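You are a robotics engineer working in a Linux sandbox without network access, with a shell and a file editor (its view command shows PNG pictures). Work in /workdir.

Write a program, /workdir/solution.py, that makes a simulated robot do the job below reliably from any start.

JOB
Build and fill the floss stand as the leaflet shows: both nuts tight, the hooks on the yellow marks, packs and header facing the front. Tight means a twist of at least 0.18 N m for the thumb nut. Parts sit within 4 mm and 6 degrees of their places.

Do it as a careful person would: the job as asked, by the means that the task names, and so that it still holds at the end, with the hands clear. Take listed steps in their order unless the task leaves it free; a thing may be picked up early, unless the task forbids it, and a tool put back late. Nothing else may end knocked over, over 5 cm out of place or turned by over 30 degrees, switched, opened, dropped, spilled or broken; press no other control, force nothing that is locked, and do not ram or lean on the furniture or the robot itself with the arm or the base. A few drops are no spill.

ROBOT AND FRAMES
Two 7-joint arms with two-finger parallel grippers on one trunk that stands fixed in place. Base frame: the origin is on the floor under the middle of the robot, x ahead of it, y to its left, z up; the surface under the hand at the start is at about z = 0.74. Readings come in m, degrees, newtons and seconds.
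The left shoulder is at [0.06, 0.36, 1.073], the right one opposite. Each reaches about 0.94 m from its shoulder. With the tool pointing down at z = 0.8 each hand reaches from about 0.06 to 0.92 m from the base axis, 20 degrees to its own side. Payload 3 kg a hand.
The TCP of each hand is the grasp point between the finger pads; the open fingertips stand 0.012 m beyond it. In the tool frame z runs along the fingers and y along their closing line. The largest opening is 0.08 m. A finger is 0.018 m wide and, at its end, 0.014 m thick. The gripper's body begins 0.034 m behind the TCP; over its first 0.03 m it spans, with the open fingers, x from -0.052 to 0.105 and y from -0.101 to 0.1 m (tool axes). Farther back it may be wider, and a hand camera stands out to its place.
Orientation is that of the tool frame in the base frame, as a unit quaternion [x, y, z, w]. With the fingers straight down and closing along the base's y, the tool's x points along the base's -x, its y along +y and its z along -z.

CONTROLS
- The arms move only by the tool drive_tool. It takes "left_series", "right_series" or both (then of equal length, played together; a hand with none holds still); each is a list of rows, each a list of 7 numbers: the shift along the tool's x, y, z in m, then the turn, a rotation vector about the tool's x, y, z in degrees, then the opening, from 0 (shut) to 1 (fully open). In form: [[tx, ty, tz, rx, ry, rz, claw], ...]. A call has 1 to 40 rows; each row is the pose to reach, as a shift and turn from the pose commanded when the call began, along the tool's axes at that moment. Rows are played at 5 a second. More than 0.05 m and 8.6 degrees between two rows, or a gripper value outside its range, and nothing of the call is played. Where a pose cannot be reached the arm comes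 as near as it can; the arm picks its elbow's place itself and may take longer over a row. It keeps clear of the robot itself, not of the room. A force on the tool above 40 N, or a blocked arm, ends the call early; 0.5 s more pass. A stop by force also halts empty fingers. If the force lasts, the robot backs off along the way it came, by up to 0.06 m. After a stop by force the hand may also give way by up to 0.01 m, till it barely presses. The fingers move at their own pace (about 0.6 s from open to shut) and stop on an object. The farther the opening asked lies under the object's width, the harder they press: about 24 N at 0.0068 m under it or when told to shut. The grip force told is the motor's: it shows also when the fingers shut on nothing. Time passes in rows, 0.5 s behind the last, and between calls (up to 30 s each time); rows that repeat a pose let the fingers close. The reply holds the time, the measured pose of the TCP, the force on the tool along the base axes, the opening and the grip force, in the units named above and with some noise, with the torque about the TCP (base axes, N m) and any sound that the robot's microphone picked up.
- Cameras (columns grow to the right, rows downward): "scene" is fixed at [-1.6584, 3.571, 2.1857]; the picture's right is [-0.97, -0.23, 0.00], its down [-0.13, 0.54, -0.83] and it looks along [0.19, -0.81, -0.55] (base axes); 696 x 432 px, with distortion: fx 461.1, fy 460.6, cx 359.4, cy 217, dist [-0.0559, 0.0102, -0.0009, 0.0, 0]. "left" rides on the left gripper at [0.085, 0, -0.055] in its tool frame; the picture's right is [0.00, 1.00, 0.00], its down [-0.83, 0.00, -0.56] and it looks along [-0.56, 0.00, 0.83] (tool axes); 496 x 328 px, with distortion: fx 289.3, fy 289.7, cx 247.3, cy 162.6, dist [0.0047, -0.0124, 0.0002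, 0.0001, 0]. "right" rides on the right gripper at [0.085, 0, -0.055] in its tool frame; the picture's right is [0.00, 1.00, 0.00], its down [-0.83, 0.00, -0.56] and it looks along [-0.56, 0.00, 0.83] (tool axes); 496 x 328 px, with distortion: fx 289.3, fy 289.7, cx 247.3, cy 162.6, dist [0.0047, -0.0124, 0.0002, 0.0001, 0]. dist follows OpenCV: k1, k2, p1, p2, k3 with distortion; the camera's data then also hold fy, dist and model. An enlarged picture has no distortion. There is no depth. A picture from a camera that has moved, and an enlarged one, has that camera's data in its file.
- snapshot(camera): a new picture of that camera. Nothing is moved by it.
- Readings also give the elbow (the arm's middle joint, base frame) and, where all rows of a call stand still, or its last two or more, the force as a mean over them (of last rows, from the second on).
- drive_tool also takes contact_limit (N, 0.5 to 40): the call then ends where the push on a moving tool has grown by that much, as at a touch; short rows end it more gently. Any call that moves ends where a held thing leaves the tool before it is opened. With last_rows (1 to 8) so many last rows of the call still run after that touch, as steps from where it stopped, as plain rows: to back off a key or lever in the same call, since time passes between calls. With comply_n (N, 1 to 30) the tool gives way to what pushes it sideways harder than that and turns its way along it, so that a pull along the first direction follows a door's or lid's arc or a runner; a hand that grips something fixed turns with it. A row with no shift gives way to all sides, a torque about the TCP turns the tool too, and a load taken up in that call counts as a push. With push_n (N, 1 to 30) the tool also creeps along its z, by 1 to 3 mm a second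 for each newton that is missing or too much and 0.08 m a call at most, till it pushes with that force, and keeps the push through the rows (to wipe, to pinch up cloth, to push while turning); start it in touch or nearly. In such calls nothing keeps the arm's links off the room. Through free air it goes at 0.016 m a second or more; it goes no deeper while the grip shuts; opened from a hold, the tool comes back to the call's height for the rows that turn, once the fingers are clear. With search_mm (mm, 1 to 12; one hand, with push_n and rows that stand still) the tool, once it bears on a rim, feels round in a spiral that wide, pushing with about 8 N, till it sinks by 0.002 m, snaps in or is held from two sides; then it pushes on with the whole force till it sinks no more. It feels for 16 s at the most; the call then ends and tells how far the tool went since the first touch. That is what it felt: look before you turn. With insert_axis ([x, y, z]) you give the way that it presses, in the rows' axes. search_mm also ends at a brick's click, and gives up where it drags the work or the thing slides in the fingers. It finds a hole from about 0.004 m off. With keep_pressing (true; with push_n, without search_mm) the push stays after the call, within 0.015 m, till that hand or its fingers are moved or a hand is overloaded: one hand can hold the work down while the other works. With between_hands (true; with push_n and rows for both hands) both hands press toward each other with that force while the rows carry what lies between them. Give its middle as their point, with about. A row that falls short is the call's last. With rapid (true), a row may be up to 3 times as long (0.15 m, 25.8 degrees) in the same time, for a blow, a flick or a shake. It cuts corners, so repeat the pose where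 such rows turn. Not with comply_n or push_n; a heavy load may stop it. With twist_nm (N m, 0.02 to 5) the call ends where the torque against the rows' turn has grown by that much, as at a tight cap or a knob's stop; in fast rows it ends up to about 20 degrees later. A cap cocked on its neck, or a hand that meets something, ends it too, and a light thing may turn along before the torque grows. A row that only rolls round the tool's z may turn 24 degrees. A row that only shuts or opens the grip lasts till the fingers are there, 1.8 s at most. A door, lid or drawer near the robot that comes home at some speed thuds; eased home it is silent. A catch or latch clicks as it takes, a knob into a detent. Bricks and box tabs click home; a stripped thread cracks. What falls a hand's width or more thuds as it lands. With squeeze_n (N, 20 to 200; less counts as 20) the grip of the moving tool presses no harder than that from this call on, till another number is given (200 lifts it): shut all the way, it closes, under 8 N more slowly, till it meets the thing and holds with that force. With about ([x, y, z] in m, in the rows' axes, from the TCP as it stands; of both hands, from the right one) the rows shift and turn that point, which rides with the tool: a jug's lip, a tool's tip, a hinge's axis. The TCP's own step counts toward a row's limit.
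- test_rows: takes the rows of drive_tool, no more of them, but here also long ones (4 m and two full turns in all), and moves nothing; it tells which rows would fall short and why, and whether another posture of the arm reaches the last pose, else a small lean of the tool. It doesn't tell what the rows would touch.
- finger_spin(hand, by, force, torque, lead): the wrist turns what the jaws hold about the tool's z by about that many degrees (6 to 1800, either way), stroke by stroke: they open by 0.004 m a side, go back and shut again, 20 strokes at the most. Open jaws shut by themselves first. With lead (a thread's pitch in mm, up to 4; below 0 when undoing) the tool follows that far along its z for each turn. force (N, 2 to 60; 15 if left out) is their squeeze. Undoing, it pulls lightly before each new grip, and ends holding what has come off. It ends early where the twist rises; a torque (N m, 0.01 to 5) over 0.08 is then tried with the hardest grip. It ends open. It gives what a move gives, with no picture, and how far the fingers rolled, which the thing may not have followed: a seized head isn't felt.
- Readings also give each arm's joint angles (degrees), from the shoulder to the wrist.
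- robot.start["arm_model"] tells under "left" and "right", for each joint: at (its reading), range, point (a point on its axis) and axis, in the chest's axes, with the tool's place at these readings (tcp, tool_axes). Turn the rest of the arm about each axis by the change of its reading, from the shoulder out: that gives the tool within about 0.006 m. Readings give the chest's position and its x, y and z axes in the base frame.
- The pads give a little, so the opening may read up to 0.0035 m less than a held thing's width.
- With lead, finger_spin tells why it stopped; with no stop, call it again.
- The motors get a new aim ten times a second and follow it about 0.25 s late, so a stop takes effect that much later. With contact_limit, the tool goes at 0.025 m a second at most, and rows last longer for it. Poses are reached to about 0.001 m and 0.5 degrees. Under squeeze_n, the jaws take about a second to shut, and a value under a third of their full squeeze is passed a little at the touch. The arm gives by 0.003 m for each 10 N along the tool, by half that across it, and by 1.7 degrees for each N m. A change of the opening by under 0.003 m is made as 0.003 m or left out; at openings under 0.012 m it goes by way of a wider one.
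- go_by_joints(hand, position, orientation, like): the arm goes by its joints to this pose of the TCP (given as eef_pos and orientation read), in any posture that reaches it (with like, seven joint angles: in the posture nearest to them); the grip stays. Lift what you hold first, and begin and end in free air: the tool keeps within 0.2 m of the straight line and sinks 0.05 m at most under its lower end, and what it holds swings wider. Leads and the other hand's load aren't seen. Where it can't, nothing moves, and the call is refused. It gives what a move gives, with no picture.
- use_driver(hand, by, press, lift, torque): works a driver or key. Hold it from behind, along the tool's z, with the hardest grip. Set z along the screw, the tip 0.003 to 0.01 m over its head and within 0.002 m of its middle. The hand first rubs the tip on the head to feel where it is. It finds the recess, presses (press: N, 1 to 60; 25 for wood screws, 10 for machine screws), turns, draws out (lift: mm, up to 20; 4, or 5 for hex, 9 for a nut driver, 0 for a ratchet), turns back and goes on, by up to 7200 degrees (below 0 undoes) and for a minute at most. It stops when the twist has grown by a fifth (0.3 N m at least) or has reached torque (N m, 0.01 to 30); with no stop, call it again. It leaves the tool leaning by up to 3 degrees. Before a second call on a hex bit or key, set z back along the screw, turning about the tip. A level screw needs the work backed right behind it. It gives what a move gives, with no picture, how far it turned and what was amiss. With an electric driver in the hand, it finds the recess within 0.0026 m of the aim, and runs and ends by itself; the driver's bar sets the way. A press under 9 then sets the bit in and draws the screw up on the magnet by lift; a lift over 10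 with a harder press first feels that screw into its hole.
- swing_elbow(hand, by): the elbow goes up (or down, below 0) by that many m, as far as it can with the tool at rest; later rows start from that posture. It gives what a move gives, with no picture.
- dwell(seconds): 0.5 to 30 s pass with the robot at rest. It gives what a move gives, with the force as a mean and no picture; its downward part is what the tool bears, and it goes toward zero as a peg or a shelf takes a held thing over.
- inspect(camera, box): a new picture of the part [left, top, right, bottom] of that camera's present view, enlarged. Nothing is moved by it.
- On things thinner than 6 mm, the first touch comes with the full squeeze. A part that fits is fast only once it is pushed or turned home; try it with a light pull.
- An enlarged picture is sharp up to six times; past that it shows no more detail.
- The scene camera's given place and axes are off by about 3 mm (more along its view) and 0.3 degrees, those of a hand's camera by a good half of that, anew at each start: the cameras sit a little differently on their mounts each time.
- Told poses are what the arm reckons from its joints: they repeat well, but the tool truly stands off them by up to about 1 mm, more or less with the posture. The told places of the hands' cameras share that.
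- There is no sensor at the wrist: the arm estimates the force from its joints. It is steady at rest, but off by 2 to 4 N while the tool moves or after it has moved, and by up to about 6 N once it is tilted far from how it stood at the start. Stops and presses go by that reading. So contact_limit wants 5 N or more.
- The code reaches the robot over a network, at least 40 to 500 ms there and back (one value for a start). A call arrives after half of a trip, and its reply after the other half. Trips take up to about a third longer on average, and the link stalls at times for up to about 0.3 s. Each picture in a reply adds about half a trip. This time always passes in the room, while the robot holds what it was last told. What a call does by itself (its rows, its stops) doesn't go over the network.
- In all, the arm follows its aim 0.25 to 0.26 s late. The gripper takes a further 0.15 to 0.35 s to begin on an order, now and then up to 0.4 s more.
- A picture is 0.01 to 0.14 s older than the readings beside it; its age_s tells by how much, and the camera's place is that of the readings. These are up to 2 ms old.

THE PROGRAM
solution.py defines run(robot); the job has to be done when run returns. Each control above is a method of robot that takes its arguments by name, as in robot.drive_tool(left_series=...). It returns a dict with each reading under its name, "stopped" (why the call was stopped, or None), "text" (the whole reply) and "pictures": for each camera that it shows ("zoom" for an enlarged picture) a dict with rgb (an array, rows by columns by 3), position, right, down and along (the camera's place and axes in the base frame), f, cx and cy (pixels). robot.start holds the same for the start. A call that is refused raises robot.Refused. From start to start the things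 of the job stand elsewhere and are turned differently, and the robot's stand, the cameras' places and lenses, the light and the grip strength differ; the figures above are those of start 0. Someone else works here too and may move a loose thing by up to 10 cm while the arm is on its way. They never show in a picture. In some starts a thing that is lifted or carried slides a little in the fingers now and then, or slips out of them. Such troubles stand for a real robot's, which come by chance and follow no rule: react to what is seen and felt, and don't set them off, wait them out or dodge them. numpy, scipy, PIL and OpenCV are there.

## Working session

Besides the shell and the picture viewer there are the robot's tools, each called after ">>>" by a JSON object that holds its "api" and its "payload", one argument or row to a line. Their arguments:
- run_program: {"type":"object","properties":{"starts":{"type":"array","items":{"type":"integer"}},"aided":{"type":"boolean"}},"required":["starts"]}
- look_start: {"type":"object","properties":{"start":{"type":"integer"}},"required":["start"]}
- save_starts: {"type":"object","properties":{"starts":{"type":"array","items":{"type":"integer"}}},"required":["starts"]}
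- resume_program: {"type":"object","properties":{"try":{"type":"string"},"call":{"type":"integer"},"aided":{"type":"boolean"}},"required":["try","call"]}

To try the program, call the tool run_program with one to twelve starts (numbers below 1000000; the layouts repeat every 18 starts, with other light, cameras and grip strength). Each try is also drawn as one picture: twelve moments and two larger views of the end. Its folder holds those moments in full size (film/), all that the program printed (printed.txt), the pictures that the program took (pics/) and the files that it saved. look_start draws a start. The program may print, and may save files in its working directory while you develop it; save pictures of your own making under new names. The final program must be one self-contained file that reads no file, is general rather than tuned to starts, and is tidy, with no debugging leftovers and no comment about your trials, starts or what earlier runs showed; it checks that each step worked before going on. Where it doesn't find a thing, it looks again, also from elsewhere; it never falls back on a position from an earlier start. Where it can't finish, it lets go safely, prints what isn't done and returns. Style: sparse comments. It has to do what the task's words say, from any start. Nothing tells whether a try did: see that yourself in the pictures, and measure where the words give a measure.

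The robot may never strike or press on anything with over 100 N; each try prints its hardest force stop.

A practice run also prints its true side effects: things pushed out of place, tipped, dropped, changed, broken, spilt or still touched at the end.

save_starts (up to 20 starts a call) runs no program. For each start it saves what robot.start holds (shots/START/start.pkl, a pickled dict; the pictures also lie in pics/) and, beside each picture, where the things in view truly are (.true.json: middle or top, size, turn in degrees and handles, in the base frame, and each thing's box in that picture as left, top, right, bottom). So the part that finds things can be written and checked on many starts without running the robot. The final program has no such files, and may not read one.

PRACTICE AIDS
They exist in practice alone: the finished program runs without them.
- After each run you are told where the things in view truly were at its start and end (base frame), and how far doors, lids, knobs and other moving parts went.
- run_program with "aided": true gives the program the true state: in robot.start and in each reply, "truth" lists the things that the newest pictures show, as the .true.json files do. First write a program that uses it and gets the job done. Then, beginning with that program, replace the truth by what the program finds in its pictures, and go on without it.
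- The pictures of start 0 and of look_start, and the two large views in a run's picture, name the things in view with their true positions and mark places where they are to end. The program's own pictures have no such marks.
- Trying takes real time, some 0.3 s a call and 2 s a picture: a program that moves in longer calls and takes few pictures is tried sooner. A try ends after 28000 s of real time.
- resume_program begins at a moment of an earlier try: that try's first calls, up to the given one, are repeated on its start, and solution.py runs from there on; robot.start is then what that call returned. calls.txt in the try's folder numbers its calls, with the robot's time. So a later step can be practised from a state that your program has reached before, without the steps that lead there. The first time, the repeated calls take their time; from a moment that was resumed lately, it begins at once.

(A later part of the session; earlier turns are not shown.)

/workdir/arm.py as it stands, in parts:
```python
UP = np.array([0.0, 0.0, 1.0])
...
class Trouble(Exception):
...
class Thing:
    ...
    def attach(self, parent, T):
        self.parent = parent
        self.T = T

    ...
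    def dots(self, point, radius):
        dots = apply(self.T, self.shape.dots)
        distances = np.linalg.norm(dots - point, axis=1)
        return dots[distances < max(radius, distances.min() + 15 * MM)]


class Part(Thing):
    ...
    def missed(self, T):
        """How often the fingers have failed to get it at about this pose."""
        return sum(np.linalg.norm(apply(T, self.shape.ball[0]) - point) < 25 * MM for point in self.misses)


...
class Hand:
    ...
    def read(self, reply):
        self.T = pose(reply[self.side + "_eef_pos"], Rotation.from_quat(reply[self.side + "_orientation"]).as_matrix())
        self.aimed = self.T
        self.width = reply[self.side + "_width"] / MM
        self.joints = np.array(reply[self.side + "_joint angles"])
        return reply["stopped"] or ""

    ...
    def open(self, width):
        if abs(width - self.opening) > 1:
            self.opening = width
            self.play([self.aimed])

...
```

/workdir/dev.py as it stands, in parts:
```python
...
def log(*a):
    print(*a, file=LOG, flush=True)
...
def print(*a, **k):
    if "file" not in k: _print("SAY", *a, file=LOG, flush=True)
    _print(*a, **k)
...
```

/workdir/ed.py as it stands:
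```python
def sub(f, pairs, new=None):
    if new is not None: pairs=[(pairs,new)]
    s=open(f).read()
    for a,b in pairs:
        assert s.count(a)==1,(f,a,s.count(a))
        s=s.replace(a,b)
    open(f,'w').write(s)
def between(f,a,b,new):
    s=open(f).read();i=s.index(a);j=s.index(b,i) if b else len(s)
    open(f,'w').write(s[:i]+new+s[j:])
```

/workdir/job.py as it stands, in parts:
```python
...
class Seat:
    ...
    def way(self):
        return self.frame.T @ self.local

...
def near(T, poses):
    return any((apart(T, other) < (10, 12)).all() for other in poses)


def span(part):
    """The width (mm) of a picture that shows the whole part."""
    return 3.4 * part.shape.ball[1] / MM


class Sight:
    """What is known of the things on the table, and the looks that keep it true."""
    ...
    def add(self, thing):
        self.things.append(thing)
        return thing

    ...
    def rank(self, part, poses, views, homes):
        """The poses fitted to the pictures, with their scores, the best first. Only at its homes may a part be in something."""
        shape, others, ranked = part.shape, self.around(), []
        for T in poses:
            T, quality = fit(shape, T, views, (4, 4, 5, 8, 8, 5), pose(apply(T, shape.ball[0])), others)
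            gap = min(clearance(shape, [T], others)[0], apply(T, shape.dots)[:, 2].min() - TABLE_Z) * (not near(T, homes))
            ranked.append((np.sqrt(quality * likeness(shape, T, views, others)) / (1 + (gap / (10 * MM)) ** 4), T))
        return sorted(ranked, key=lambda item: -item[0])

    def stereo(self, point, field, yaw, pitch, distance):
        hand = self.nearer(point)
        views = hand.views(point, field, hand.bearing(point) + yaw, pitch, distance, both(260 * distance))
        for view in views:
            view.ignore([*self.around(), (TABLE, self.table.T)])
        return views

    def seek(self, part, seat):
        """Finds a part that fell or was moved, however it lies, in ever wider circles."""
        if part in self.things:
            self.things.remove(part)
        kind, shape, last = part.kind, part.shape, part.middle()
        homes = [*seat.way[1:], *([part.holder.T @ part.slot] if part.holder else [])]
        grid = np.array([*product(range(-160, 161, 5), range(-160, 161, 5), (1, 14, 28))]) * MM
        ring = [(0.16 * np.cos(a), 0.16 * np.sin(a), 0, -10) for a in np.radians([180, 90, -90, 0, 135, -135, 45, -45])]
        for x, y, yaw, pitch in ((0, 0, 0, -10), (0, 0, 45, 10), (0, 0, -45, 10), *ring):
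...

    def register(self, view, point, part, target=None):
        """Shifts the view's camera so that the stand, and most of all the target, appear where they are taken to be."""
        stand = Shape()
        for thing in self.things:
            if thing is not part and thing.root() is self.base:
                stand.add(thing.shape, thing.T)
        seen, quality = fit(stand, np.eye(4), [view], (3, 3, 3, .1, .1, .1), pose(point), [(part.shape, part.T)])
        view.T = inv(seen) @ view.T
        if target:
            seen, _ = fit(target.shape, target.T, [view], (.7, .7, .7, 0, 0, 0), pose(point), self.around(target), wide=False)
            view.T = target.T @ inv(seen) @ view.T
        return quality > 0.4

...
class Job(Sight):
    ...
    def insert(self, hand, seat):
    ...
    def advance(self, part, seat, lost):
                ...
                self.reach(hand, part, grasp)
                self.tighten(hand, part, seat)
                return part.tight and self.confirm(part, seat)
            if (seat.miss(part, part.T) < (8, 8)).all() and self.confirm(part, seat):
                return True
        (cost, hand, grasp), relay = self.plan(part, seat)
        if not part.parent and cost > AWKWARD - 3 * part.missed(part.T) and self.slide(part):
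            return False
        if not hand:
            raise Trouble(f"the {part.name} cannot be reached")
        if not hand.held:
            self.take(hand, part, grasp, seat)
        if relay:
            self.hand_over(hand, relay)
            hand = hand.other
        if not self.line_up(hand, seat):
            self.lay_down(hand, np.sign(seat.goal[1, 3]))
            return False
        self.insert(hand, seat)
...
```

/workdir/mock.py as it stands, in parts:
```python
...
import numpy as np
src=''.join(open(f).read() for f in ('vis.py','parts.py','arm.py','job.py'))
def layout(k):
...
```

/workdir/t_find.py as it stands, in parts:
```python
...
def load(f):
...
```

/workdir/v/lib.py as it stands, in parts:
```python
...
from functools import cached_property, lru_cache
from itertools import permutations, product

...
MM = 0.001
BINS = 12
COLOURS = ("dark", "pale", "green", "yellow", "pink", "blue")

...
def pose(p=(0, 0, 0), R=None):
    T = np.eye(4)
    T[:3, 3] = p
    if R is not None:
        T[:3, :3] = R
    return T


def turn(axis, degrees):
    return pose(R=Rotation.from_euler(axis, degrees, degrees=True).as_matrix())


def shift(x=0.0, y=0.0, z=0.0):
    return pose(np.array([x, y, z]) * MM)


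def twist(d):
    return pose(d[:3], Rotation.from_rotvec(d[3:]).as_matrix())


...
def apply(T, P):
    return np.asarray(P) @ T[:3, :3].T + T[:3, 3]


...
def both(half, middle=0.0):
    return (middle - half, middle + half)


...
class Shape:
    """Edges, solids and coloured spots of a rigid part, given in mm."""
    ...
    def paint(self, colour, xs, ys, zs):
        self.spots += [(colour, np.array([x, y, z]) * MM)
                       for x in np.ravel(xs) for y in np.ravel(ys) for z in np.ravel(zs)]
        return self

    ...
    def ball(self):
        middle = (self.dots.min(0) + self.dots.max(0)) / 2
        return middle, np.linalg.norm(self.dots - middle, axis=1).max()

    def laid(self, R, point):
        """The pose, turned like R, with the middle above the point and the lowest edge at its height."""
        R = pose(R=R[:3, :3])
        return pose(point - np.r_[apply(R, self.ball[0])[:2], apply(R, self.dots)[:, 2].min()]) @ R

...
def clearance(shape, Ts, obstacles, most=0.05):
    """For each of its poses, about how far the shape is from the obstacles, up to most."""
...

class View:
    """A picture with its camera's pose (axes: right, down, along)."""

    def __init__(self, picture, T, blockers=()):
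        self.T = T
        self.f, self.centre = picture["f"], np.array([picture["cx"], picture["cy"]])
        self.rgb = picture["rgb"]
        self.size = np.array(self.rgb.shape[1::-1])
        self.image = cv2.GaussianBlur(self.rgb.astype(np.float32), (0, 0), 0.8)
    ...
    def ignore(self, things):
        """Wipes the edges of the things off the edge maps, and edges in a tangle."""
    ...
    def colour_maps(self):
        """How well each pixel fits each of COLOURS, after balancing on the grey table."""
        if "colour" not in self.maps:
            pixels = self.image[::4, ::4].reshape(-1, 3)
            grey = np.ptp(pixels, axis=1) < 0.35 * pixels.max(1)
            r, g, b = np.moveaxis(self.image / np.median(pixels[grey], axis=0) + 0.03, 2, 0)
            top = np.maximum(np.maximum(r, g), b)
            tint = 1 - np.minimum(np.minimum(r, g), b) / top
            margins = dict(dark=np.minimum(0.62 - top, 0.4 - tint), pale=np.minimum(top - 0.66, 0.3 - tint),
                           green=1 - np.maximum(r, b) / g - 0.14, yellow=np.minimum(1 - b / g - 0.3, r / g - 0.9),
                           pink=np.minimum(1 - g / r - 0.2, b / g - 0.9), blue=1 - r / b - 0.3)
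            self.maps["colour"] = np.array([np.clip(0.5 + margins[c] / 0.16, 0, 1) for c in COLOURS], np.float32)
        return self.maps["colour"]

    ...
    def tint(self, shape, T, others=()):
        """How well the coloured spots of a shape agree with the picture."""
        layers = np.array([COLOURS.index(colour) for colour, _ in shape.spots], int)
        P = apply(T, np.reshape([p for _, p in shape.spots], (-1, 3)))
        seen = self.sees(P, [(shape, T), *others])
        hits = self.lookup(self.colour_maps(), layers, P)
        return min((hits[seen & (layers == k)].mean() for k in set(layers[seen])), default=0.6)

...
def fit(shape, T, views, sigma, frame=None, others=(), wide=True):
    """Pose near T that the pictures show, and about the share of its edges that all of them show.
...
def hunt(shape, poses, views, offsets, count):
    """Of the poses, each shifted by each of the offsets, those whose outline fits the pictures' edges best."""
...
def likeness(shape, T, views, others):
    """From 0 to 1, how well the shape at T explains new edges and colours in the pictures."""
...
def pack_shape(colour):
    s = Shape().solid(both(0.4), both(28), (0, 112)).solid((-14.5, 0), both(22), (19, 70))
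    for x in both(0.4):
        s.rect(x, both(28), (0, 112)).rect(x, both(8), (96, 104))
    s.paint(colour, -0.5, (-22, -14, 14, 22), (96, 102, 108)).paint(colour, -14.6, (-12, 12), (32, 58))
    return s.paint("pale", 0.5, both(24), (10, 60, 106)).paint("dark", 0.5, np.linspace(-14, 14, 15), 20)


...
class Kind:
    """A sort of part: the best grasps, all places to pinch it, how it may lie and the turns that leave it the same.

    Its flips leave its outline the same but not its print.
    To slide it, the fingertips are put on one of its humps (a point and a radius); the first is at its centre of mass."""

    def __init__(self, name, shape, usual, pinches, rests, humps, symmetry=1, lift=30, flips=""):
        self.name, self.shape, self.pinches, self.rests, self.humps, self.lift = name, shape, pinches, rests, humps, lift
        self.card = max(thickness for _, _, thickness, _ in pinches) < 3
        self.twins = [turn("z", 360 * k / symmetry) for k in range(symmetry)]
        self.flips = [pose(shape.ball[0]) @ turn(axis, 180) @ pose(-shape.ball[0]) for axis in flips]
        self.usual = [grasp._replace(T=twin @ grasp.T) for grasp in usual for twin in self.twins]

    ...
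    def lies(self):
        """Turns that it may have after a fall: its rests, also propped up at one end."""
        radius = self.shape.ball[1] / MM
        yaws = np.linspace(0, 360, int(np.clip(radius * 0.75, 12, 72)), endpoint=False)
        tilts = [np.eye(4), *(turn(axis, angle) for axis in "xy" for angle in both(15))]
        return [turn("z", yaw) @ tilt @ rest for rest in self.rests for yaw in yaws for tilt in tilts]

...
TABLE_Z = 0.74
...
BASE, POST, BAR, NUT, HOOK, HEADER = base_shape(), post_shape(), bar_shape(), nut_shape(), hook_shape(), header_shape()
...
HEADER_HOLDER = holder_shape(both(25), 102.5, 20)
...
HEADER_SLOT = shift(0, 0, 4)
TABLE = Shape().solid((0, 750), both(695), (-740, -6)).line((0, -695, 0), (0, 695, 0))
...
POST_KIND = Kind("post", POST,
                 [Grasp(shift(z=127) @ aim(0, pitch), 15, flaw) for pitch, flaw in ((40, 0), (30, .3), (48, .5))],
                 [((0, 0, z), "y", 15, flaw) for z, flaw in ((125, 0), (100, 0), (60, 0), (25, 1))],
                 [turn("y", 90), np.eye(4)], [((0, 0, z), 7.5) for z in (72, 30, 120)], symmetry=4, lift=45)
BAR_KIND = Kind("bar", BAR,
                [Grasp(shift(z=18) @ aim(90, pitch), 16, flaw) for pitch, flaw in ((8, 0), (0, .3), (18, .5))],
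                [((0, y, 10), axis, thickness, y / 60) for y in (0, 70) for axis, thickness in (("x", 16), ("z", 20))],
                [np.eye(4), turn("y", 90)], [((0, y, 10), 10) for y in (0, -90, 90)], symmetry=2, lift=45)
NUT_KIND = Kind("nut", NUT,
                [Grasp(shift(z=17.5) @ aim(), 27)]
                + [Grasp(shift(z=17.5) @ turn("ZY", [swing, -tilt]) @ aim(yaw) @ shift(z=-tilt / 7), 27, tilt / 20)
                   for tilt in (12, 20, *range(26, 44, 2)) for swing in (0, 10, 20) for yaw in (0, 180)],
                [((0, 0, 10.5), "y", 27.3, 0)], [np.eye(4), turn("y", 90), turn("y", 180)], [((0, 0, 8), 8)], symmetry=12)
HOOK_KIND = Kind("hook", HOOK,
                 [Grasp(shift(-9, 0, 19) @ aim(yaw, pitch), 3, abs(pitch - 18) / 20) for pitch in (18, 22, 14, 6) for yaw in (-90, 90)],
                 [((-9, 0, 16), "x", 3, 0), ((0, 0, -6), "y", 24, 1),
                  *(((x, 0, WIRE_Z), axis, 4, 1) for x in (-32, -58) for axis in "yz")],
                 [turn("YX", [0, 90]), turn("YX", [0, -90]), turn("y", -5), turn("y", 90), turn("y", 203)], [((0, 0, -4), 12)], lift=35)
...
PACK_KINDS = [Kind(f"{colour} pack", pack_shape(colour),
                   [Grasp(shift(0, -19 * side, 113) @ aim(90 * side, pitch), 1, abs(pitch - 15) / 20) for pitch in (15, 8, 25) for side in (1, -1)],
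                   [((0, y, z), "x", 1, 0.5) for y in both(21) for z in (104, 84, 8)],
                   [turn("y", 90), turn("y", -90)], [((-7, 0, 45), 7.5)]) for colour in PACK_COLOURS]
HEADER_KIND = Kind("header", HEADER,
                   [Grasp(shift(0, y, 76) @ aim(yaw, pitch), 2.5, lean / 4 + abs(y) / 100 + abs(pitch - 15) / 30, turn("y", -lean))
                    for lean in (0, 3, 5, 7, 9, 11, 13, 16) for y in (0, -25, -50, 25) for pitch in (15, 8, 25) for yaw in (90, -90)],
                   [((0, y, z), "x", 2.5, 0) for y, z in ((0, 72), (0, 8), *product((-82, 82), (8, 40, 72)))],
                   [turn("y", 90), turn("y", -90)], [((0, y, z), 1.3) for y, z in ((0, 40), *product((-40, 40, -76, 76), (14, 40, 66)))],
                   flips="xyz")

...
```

View /workdir/v/a.png

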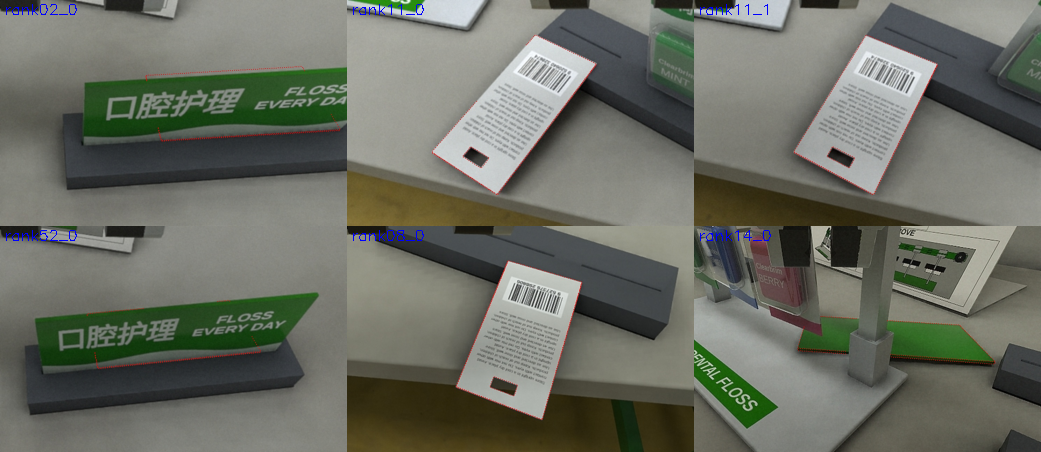

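```bash
cd /workdir && cat > v/e1.py <<'EOF'
import sys; sys.path.insert(0,'/workdir')
from ed import *
sub('vis.py', '"dark", "pale", "green"', '"dark", "pale", "white", "green"')
sub('vis.py', '''pale=np.minimum(top - 0.66, 0.3 - tint),
''', '''pale=np.minimum(top - 0.66, 0.3 - tint),
                           white=np.minimum(top - 1.13, 0.3 - tint),
''')
sub('vis.py', '''class View:''', '''def fall(shape, T, obstacles, floor):
    """How far (up to 20 mm) the shape's middle could sink from this pose, if it may tip as well."""
    middle, radius = apply(T, shape.ball[0]), shape.ball[1]
    tips = [np.zeros(3), *(1.5 * np.array([np.cos(a), np.sin(a), 0]) / radius for a in np.arange(8) * np.pi / 4)]
    poses = np.array([pose(middle - (0, 0, depth)) @ twist(np.r_[0, 0, 0, tip * min(depth, radius / 3)]) @ pose(-middle) @ T
                      for tip in tips for depth in np.arange(11) * 2 * MM])
    gaps = np.c_[clearance(shape, poses, obstacles), (poses[:, 2, :3] @ shape.dots.T).min(1) + poses[:, 2, 3] - floor]
    free = (gaps > gaps[0].clip(None, 0) - 0.5 * MM).all(1).reshape(len(tips), -1)
    return 2 * MM * (free.cumprod(1).sum(1).max() - 1)


class View:''')
sub('parts.py', '''    return s.paint("pale", 0.5, both(24), (10, 60, 106)).paint("dark", 0.5, np.linspace(-14, 14, 15), 20)''',
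 '''    return s.paint("white", 0.5, both(24), (10, 50, 90, 106)).paint("white", 0.5, 0, (4, 91))''')
sub('job.py', '''            gap = min(clearance(shape, [T], others)[0], apply(T, shape.dots)[:, 2].min() - TABLE_Z) * (not near(T, homes))
''', '''            depth = -min(clearance(shape, [T], others)[0], apply(T, shape.dots)[:, 2].min() - TABLE_Z)
            gap = 0 if near(T, homes) else max(depth, fall(shape, T, others, TABLE_Z))
''')
EOF
python3 v/e1.py; cat vis.py parts.py arm.py job.py > v/lib.py; cat > v/t1.py <<'EOF'
import pickle, glob, sys, re
sys.path.insert(0,'/workdir/v')
from lib import *
np.set_printoptions(precision=2,suppress=True)
def S(d):
    s=Shape(); s.__dict__.update(d); return s
def V(vs): return [View(p,T,[(S(d),B) for d,B in bl]) for p,T,bl in vs]
K={k.name:k for k in [POST_KIND,BAR_KIND,NUT_KIND,HOOK_KIND,HEADER_KIND,*PACK_KINDS]}
res={}
for run in sorted(glob.glob('/workdir/runs/02[78]*')+glob.glob('/workdir/runs/03[45]*'))[int(sys.argv[1])::2]:
    last=None
    for m in re.finditer(r'SEEK (.*) from .* ranks \d+-(\d+) at (\S+) (\S+) (\S+) up .* err (\S+) (\S+) (\S+) tilt',open(run+'/log.txt').read()):
        err=np.linalg.norm([float(x) for x in m.groups()[5:]]); at=np.array([float(x) for x in m.groups()[2:5]])
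        if last is not None and np.linalg.norm(at-last)<(3 if err<6 else 12): continue
        last=at
        name,poses,vs,oth,r=pickle.load(open(f'{run}/rank{int(m[2]):02d}.pkl','rb')); vs=V(vs); oth=[(S(d),B) for d,B in oth]
        for v in vs: v.ignore([*oth,(TABLE,pose((.53,0,.74)))])
        sh=K[name].shape; s0,T=r[0]
        _,q=fit(sh,T,vs,(1,1,1,1,1,1),None,oth,False)
        depth=-min(clearance(sh,[T],oth)[0],apply(T,sh.dots)[:,2].min()-TABLE_Z); f=fall(sh,T,oth,TABLE_Z)
        s=np.sqrt(q*likeness(sh,T,vs,oth))/(1+(max(depth,f)/.01)**4)
        print(name.split()[-1],'T' if err<6 else 'F',f'{s:.2f} {s0:.2f} {f*1000:.0f} {depth*1000:.0f} {vs[0].tint(sh,T,oth):.1f} {run[14:17]}_{run[-3:]}_{m[2]}',flush=True)
EOF
(OMP_NUM_THREADS=1 python3 v/t1.py 0 > v/o0.txt & OMP_NUM_THREADS=1 python3 v/t1.py 1 > v/o1.txt; wait); cat > v/show.sh <<'EOF'
for k in post bar nut hook pack header; do echo "$k T: $(cat v/o[01].txt | grep "^$k T" | sort -k3 | awk '{printf "%s ", $3}')"; cat v/o[01].txt | grep "^$k T" | sort -k3 | head -3 | tr '\n' '|'; echo; cat v/o[01].txt | grep "^$k F" | sort -r -k3 | head -7 | tr '\n' '|'; echo; done
EOF
bash v/show.sh
```

```text
post T: 0.05 0.36 0.45 0.45 0.56 0.57 0.60 0.63 
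post T 0.05 0.52 6 17 0.6 027_t60_4|post T 0.36 0.50 8 6 0.6 027_t58_3|post T 0.45 0.45 0 1 0.6 027_t58_16|

bar T: 0.64 0.66 0.73 0.74 
bar T 0.64 0.64 0 1 1.0 027_t54_6|bar T 0.66 0.66 0 1 1.0 027_t56_6|bar T 0.73 0.73 0 1 1.0 027_t58_18|

nut T: 0.47 0.51 0.53 0.53 0.53 0.55 0.55 0.59 0.59 0.61 0.63 0.65 0.67 0.67 0.69 0.70 0.70 0.72 
nut T 0.47 0.48 0 -0 1.0 034_110_4|nut T 0.51 0.52 0 0 1.0 034_111_2|nut T 0.53 0.53 0 1 0.7 034_113_2|
nut F 0.58 0.59 0 2 1.0 034_112_2|nut F 0.57 0.58 0 -0 1.0 027_t60_12|nut F 0.55 0.56 0 1 1.0 034_113_4|
hook T: 0.49 0.49 0.50 0.51 0.51 0.52 0.52 0.53 0.54 0.54 0.56 0.58 0.59 0.64 
hook T 0.49 0.49 0 1 0.6 027_t54_87|hook T 0.49 0.49 0 1 0.6 027_t54_89|hook T 0.50 0.50 0 -0 0.6 027_t60_16|

pack T: 0.20 0.41 0.42 0.55 0.58 0.83 0.83 0.83 0.84 0.84 0.85 0.86 0.87 0.87 0.87 0.87 0.87 0.87 0.88 0.88 0.88 0.88 0.89 0.89 0.89 0.89 0.89 0.89 0.89 0.89 0.89 0.89 0.89 0.90 
pack T 0.20 0.45 0 12 1.0 027_t56_70|pack T 0.41 0.57 0 8 0.8 027_t54_93|pack T 0.42 0.51 0 8 0.6 027_t56_66|
pack F 0.89 0.86 0 0 1.0 027_t56_64|pack F 0.86 0.87 0 0 1.0 027_t60_132|pack F 0.66 0.66 0 -0 1.0 035_114_70|pack F 0.65 0.66 4 1 1.0 035_114_84|pack F 0.61 0.61 2 -1 1.0 035_114_66|pack F 0.61 0.61 2 -1 0.6 027_t60_128|pack F 0.59 0.63 0 5 1.0 027_t58_131|
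header T: 0.27 0.42 0.42 0.43 0.47 0.49 0.51 0.51 0.51 0.51 0.52 0.52 0.53 0.54 0.55 0.57 0.64 0.64 0.67 0.68 0.70 0.71 0.72 0.72 0.72 0.73 0.74 0.74 0.79 0.81 0.88 
header T 0.27 0.58 10 10 0.9 027_t60_151|header T 0.42 0.66 0 -1 0.0 028_t72_16|header T 0.42 0.67 0 1 0.0 028_t72_18|
header F 0.66 0.67 4 3 1.0 035_115_96|header F 0.63 0.64 4 3 1.0 035_115_92|header F 0.54 0.53 0 2 0.9 027_t54_137|header F 0.52 0.52 2 3 1.0 035_115_90|header F 0.49 0.48 4 6 0.9 035_114_129|header F 0.48 0.51 6 5 0.7 035_115_98|header F 0.28 0.56 10 2 0.9 035_114_99|
```

```bash
cd /workdir && cat > v/e1.py <<'EOF'
import sys; sys.path.insert(0,'/workdir')
from ed import *
between('job.py', '    def seek(self', '    def register', '''    def sightings(self, part, homes):
        """Poses at which the part seems to lie, with their scores, from looks in ever wider circles."""
        shape, last = part.shape, part.middle()
        grid = np.array([*product(range(-160, 161, 5), range(-160, 161, 5), (1, 14, 28))]) * MM
        ring = [(0.16 * np.cos(a), 0.16 * np.sin(a), 0, -10) for a in np.radians([180, 90, -90, 0, 135, -135, 45, -45])]
        for x, y, yaw, pitch in ((0, 0, 0, -10), (0, 0, 45, 10), (0, 0, -45, 10), *ring):
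            point = np.r_[np.clip(last[:2] + (x, y), (0.58, -0.5), (0.9, 0.5)), TABLE_Z]
            with suppress(Trouble):
                views = self.stereo(point + 0.03 * UP, 500, yaw, pitch, 0.38)
                poses = hunt(shape, [shape.laid(R, point) for R in part.kind.lies], views, grid, 20) + homes
                ranked = [(score * 0.8 ** part.missed(T), T) for score, T in self.rank(part, poses, views, homes)]
                poses = [T for score, T in sorted(ranked, key=lambda item: -item[0]) if score > 0.25]
                for _ in range(2):
                    if poses:
                        middle = apply(poses[0], shape.ball[0])
                        alike = [np.linalg.norm(apply(T, shape.ball[0]) - middle) < shape.ball[1] for T in poses]
                        views = self.stereo(middle, span(part) + 30, yaw, pitch + 10, 0.27)
                        yield self.rank(part, [*compress(poses, alike)][:8], views, homes)[0]
                        poses = [T for T, close in zip(poses, alike) if not close]

    def seek(self, part, seat):
        """Finds a part that fell or was moved, however it lies."""
        if part in self.things:
            self.things.remove(part)
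        homes = [*seat.way[1:], *(part.holder.T @ part.slot @ T for T in part.kind.perches if part.holder)]
        best, T = 0.45, None
        for score, guess in self.sightings(part, homes):
            if score > best:
                best, T = score, guess
                if score > 0.68 or not part.kind.card:
                    break
        if T is None:
            part.misses.clear()
            raise Trouble(f"the {part.name} is not to be found")
        if seat.threaded:
            T = T @ turn("z", np.degrees(np.arctan2(T[2, 1], T[2, 0])))
        height = apply(T, part.shape.dots)[:, 2].min() - TABLE_Z
        part.attach(None, pose(-height * UP) @ T if height < 4 * MM and not near(T, homes) else T)
        self.add(part)

''')
sub('vis.py', 'import permutations, product', 'import compress, permutations, product')
sub('job.py', '''        if not hand:
            raise''', '''        if not hand:
            part.misses.append(part.middle())
            raise''')
sub('parts.py', 'lift=30, flips=""):', 'lift=30, flips=(), perches=()):')
sub('parts.py', '''        self.flips = [pose(shape.ball[0]) @ turn(axis, 180) @ pose(-shape.ball[0]) for axis in flips]
''', '''        self.flips, self.perches = flips, [np.eye(4), *perches]
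''')
sub('parts.py', '''    Its flips leave its outline the same but not its print.
''', '''    Its flips leave its outline the same but not its print. Its perches are how it may fall back into its holder.
''')
sub('parts.py', '''flips="xyz")''', '''flips=[shift(z=40) @ turn(axis, 180) @ shift(z=-40) for axis in "xyz"],
                   perches=[shift(0, y, 1440 / (182 - abs(y))) @ turn("x", np.sign(y) * 917 / (182 - abs(y))) for y in range(-72, 73, 16)])''')
sub('parts.py', '''[((-7, 0, 45), 7.5)]) for''', '''[((-7, 0, 45), 7.5)], flips=[turn("z", 180)]) for''')
EOF
python3 v/e1.py; cat vis.py parts.py arm.py job.py > v/lib.py; cat > v/t2.py <<'EOF'
import pickle, glob, sys, re
sys.path.insert(0,'/workdir/v')
from lib import *
def S(d):
    s=Shape(); s.__dict__.update(d); return s
def V(vs): return [View(p,T,[(S(d),B) for d,B in bl]) for p,T,bl in vs]
K={k.name.replace(' ','_'):k for k in PACK_KINDS}
for run in sorted(glob.glob('/workdir/runs/031_*')+glob.glob('/workdir/runs/035_*')+glob.glob('/workdir/runs/028_*')):
    o=[];last=-9
    for m in re.finditer(r'fit(\d+) (\w+_pack) q', open(run+'/log.txt').read()):
        name,_,T,vs,sig,fr,oth,R=pickle.load(open(f'{run}/fit{int(m[1]):03d}.pkl','rb'))
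        if len(vs)!=2 or not np.allclose(sig,[3,2,3,.3,2.5,.3]): continue
        vs=V(vs); oth=[(S(d),B) for d,B in oth]; k=K[name]
        o.append(name[0]+'/'.join('%.2f'%np.mean([v.tint(k.shape,R@f,oth) for v in vs]) for f in [np.eye(4),*k.flips]))
    print(run[-12:],*o)
name,poses,vs,oth,r=pickle.load(open('/workdir/runs/035_start114/rank99.pkl','rb')); vs=V(vs); oth=[(S(d),B) for d,B in oth]
H=[B for s,B in oth if len(s.edges)==len(HEADER_HOLDER.edges) and np.allclose(s.edges,HEADER_HOLDER.edges)][0]
for v in vs: v.ignore([*oth,(TABLE,pose((.53,0,.74)))])
class P: shape=HEADER
s=Sight.__new__(Sight); s.around=lambda:oth
homes=[H@HEADER_SLOT@T for T in HEADER_KIND.perches]
print([(round(q,2),(apply(T,HEADER.ball[0])*1000).round()) for q,T in s.rank(P,homes,vs,homes)[:3]])
EOF
python3 v/t2.py; grep -B4 "passed its limit" runs/035_start114/log.txt | cut -c1-150 | head -6
```

```text
/028_start72 p0.56/0.00 g0.53/0.00 g0.55/0.05 g0.53/0.04 g0.56/0.00 g0.54/0.05 b0.50/0.00
/028_start74 p0.49/0.00 g0.53/0.00 g0.52/0.05 g0.53/0.05 g0.53/0.05 b0.35/0.00
/028_start77 p0.49/0.00 g0.46/0.00 g0.48/0.00 g0.49/0.00 g0.50/0.00 b0.46/0.00
031_start100 p0.39/0.02 g0.52/0.00 b0.42/0.00
031_start101 p0.38/0.00 g0.64/0.00 b0.48/0.00
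031_start102 p0.47/0.00 g0.55/0.00 b0.40/0.00
031_start103 p0.42/0.00 g0.59/0.00 b0.50/0.00
031_start104 p0.44/0.00 g0.45/0.00 g0.51/0.00 b0.40/0.00
031_start105 p0.44/0.00 g0.40/0.00 b0.32/0.00
035_start114 p0.50/0.00 b0.34/0.00
035_start115 p0.49/0.00 p0.52/0.00 g0.65/0.01
035_start116 p0.53/0.00 g0.55/0.00 b0.07/0.28
035_start117 p0.75/0.00 g0.38/0.00 g0.39/0.00 b0.60/0.00
[(np.float64(0.71), array([ 787., -253.,  797.])), (np.float64(0.48), array([ 791., -281.,  793.])), (np.float64(0.38), array([ 794., -297.,  788.]))]
SEEK header from 789 -248 1014 ranks 90-99 at 822 -243 767 up 0.9 -0.1 -0.4 err 35 9 -30 tilt 9
PLAN header none
DRAG right tilt 20 by 83 -143
#852 dr r1  735.7 -392.9 953.9 F=-1 1 1 w=7.9 j=-0 29 -3 96 2 56 -7 sw=1 
#853 dr r7  818.3 -263.5 847.1 F=-1 2 3 w=3.4 j=-0 47 8 89 4 26 -28 sw=-6 STOP row 7 (right hand): the force on the tool passed its limit at 49 N (the
SAY Trying again: the right hand was held up (stopped in row 7 (right hand): the force on the tool passed its limit at 49 N (the readings are from aft
```

```bash
cd /workdir; ls; wc -l vis.py parts.py arm.py job.py; cat build.sh
```

```text
arm.py
body.py
build.sh
bundle.py
dev.py
dims.py
ed.py
fing.py
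job.py
kin.py
lib0.py
m2.py
mock.py
mockall.sh
mont.py
old
parts.py
pics
runs
seg.sh
shots
solution.py
start0
sumr.sh
t_find.py
t_ik.py
trial.py
trial0.py
v
vis.py
  460 vis.py
  178 parts.py
  393 arm.py
  625 job.py
 1656 total
#!/bin/bash
# build.sh [dev [trial.py]]
cd /workdir
cat vis.py parts.py arm.py job.py > solution.py
if [ "$1" = dev ]; then cat dev.py $2 >> solution.py; fi
python3 -c "import ast;ast.parse(open('solution.py').read())" && wc -l solution.py
```

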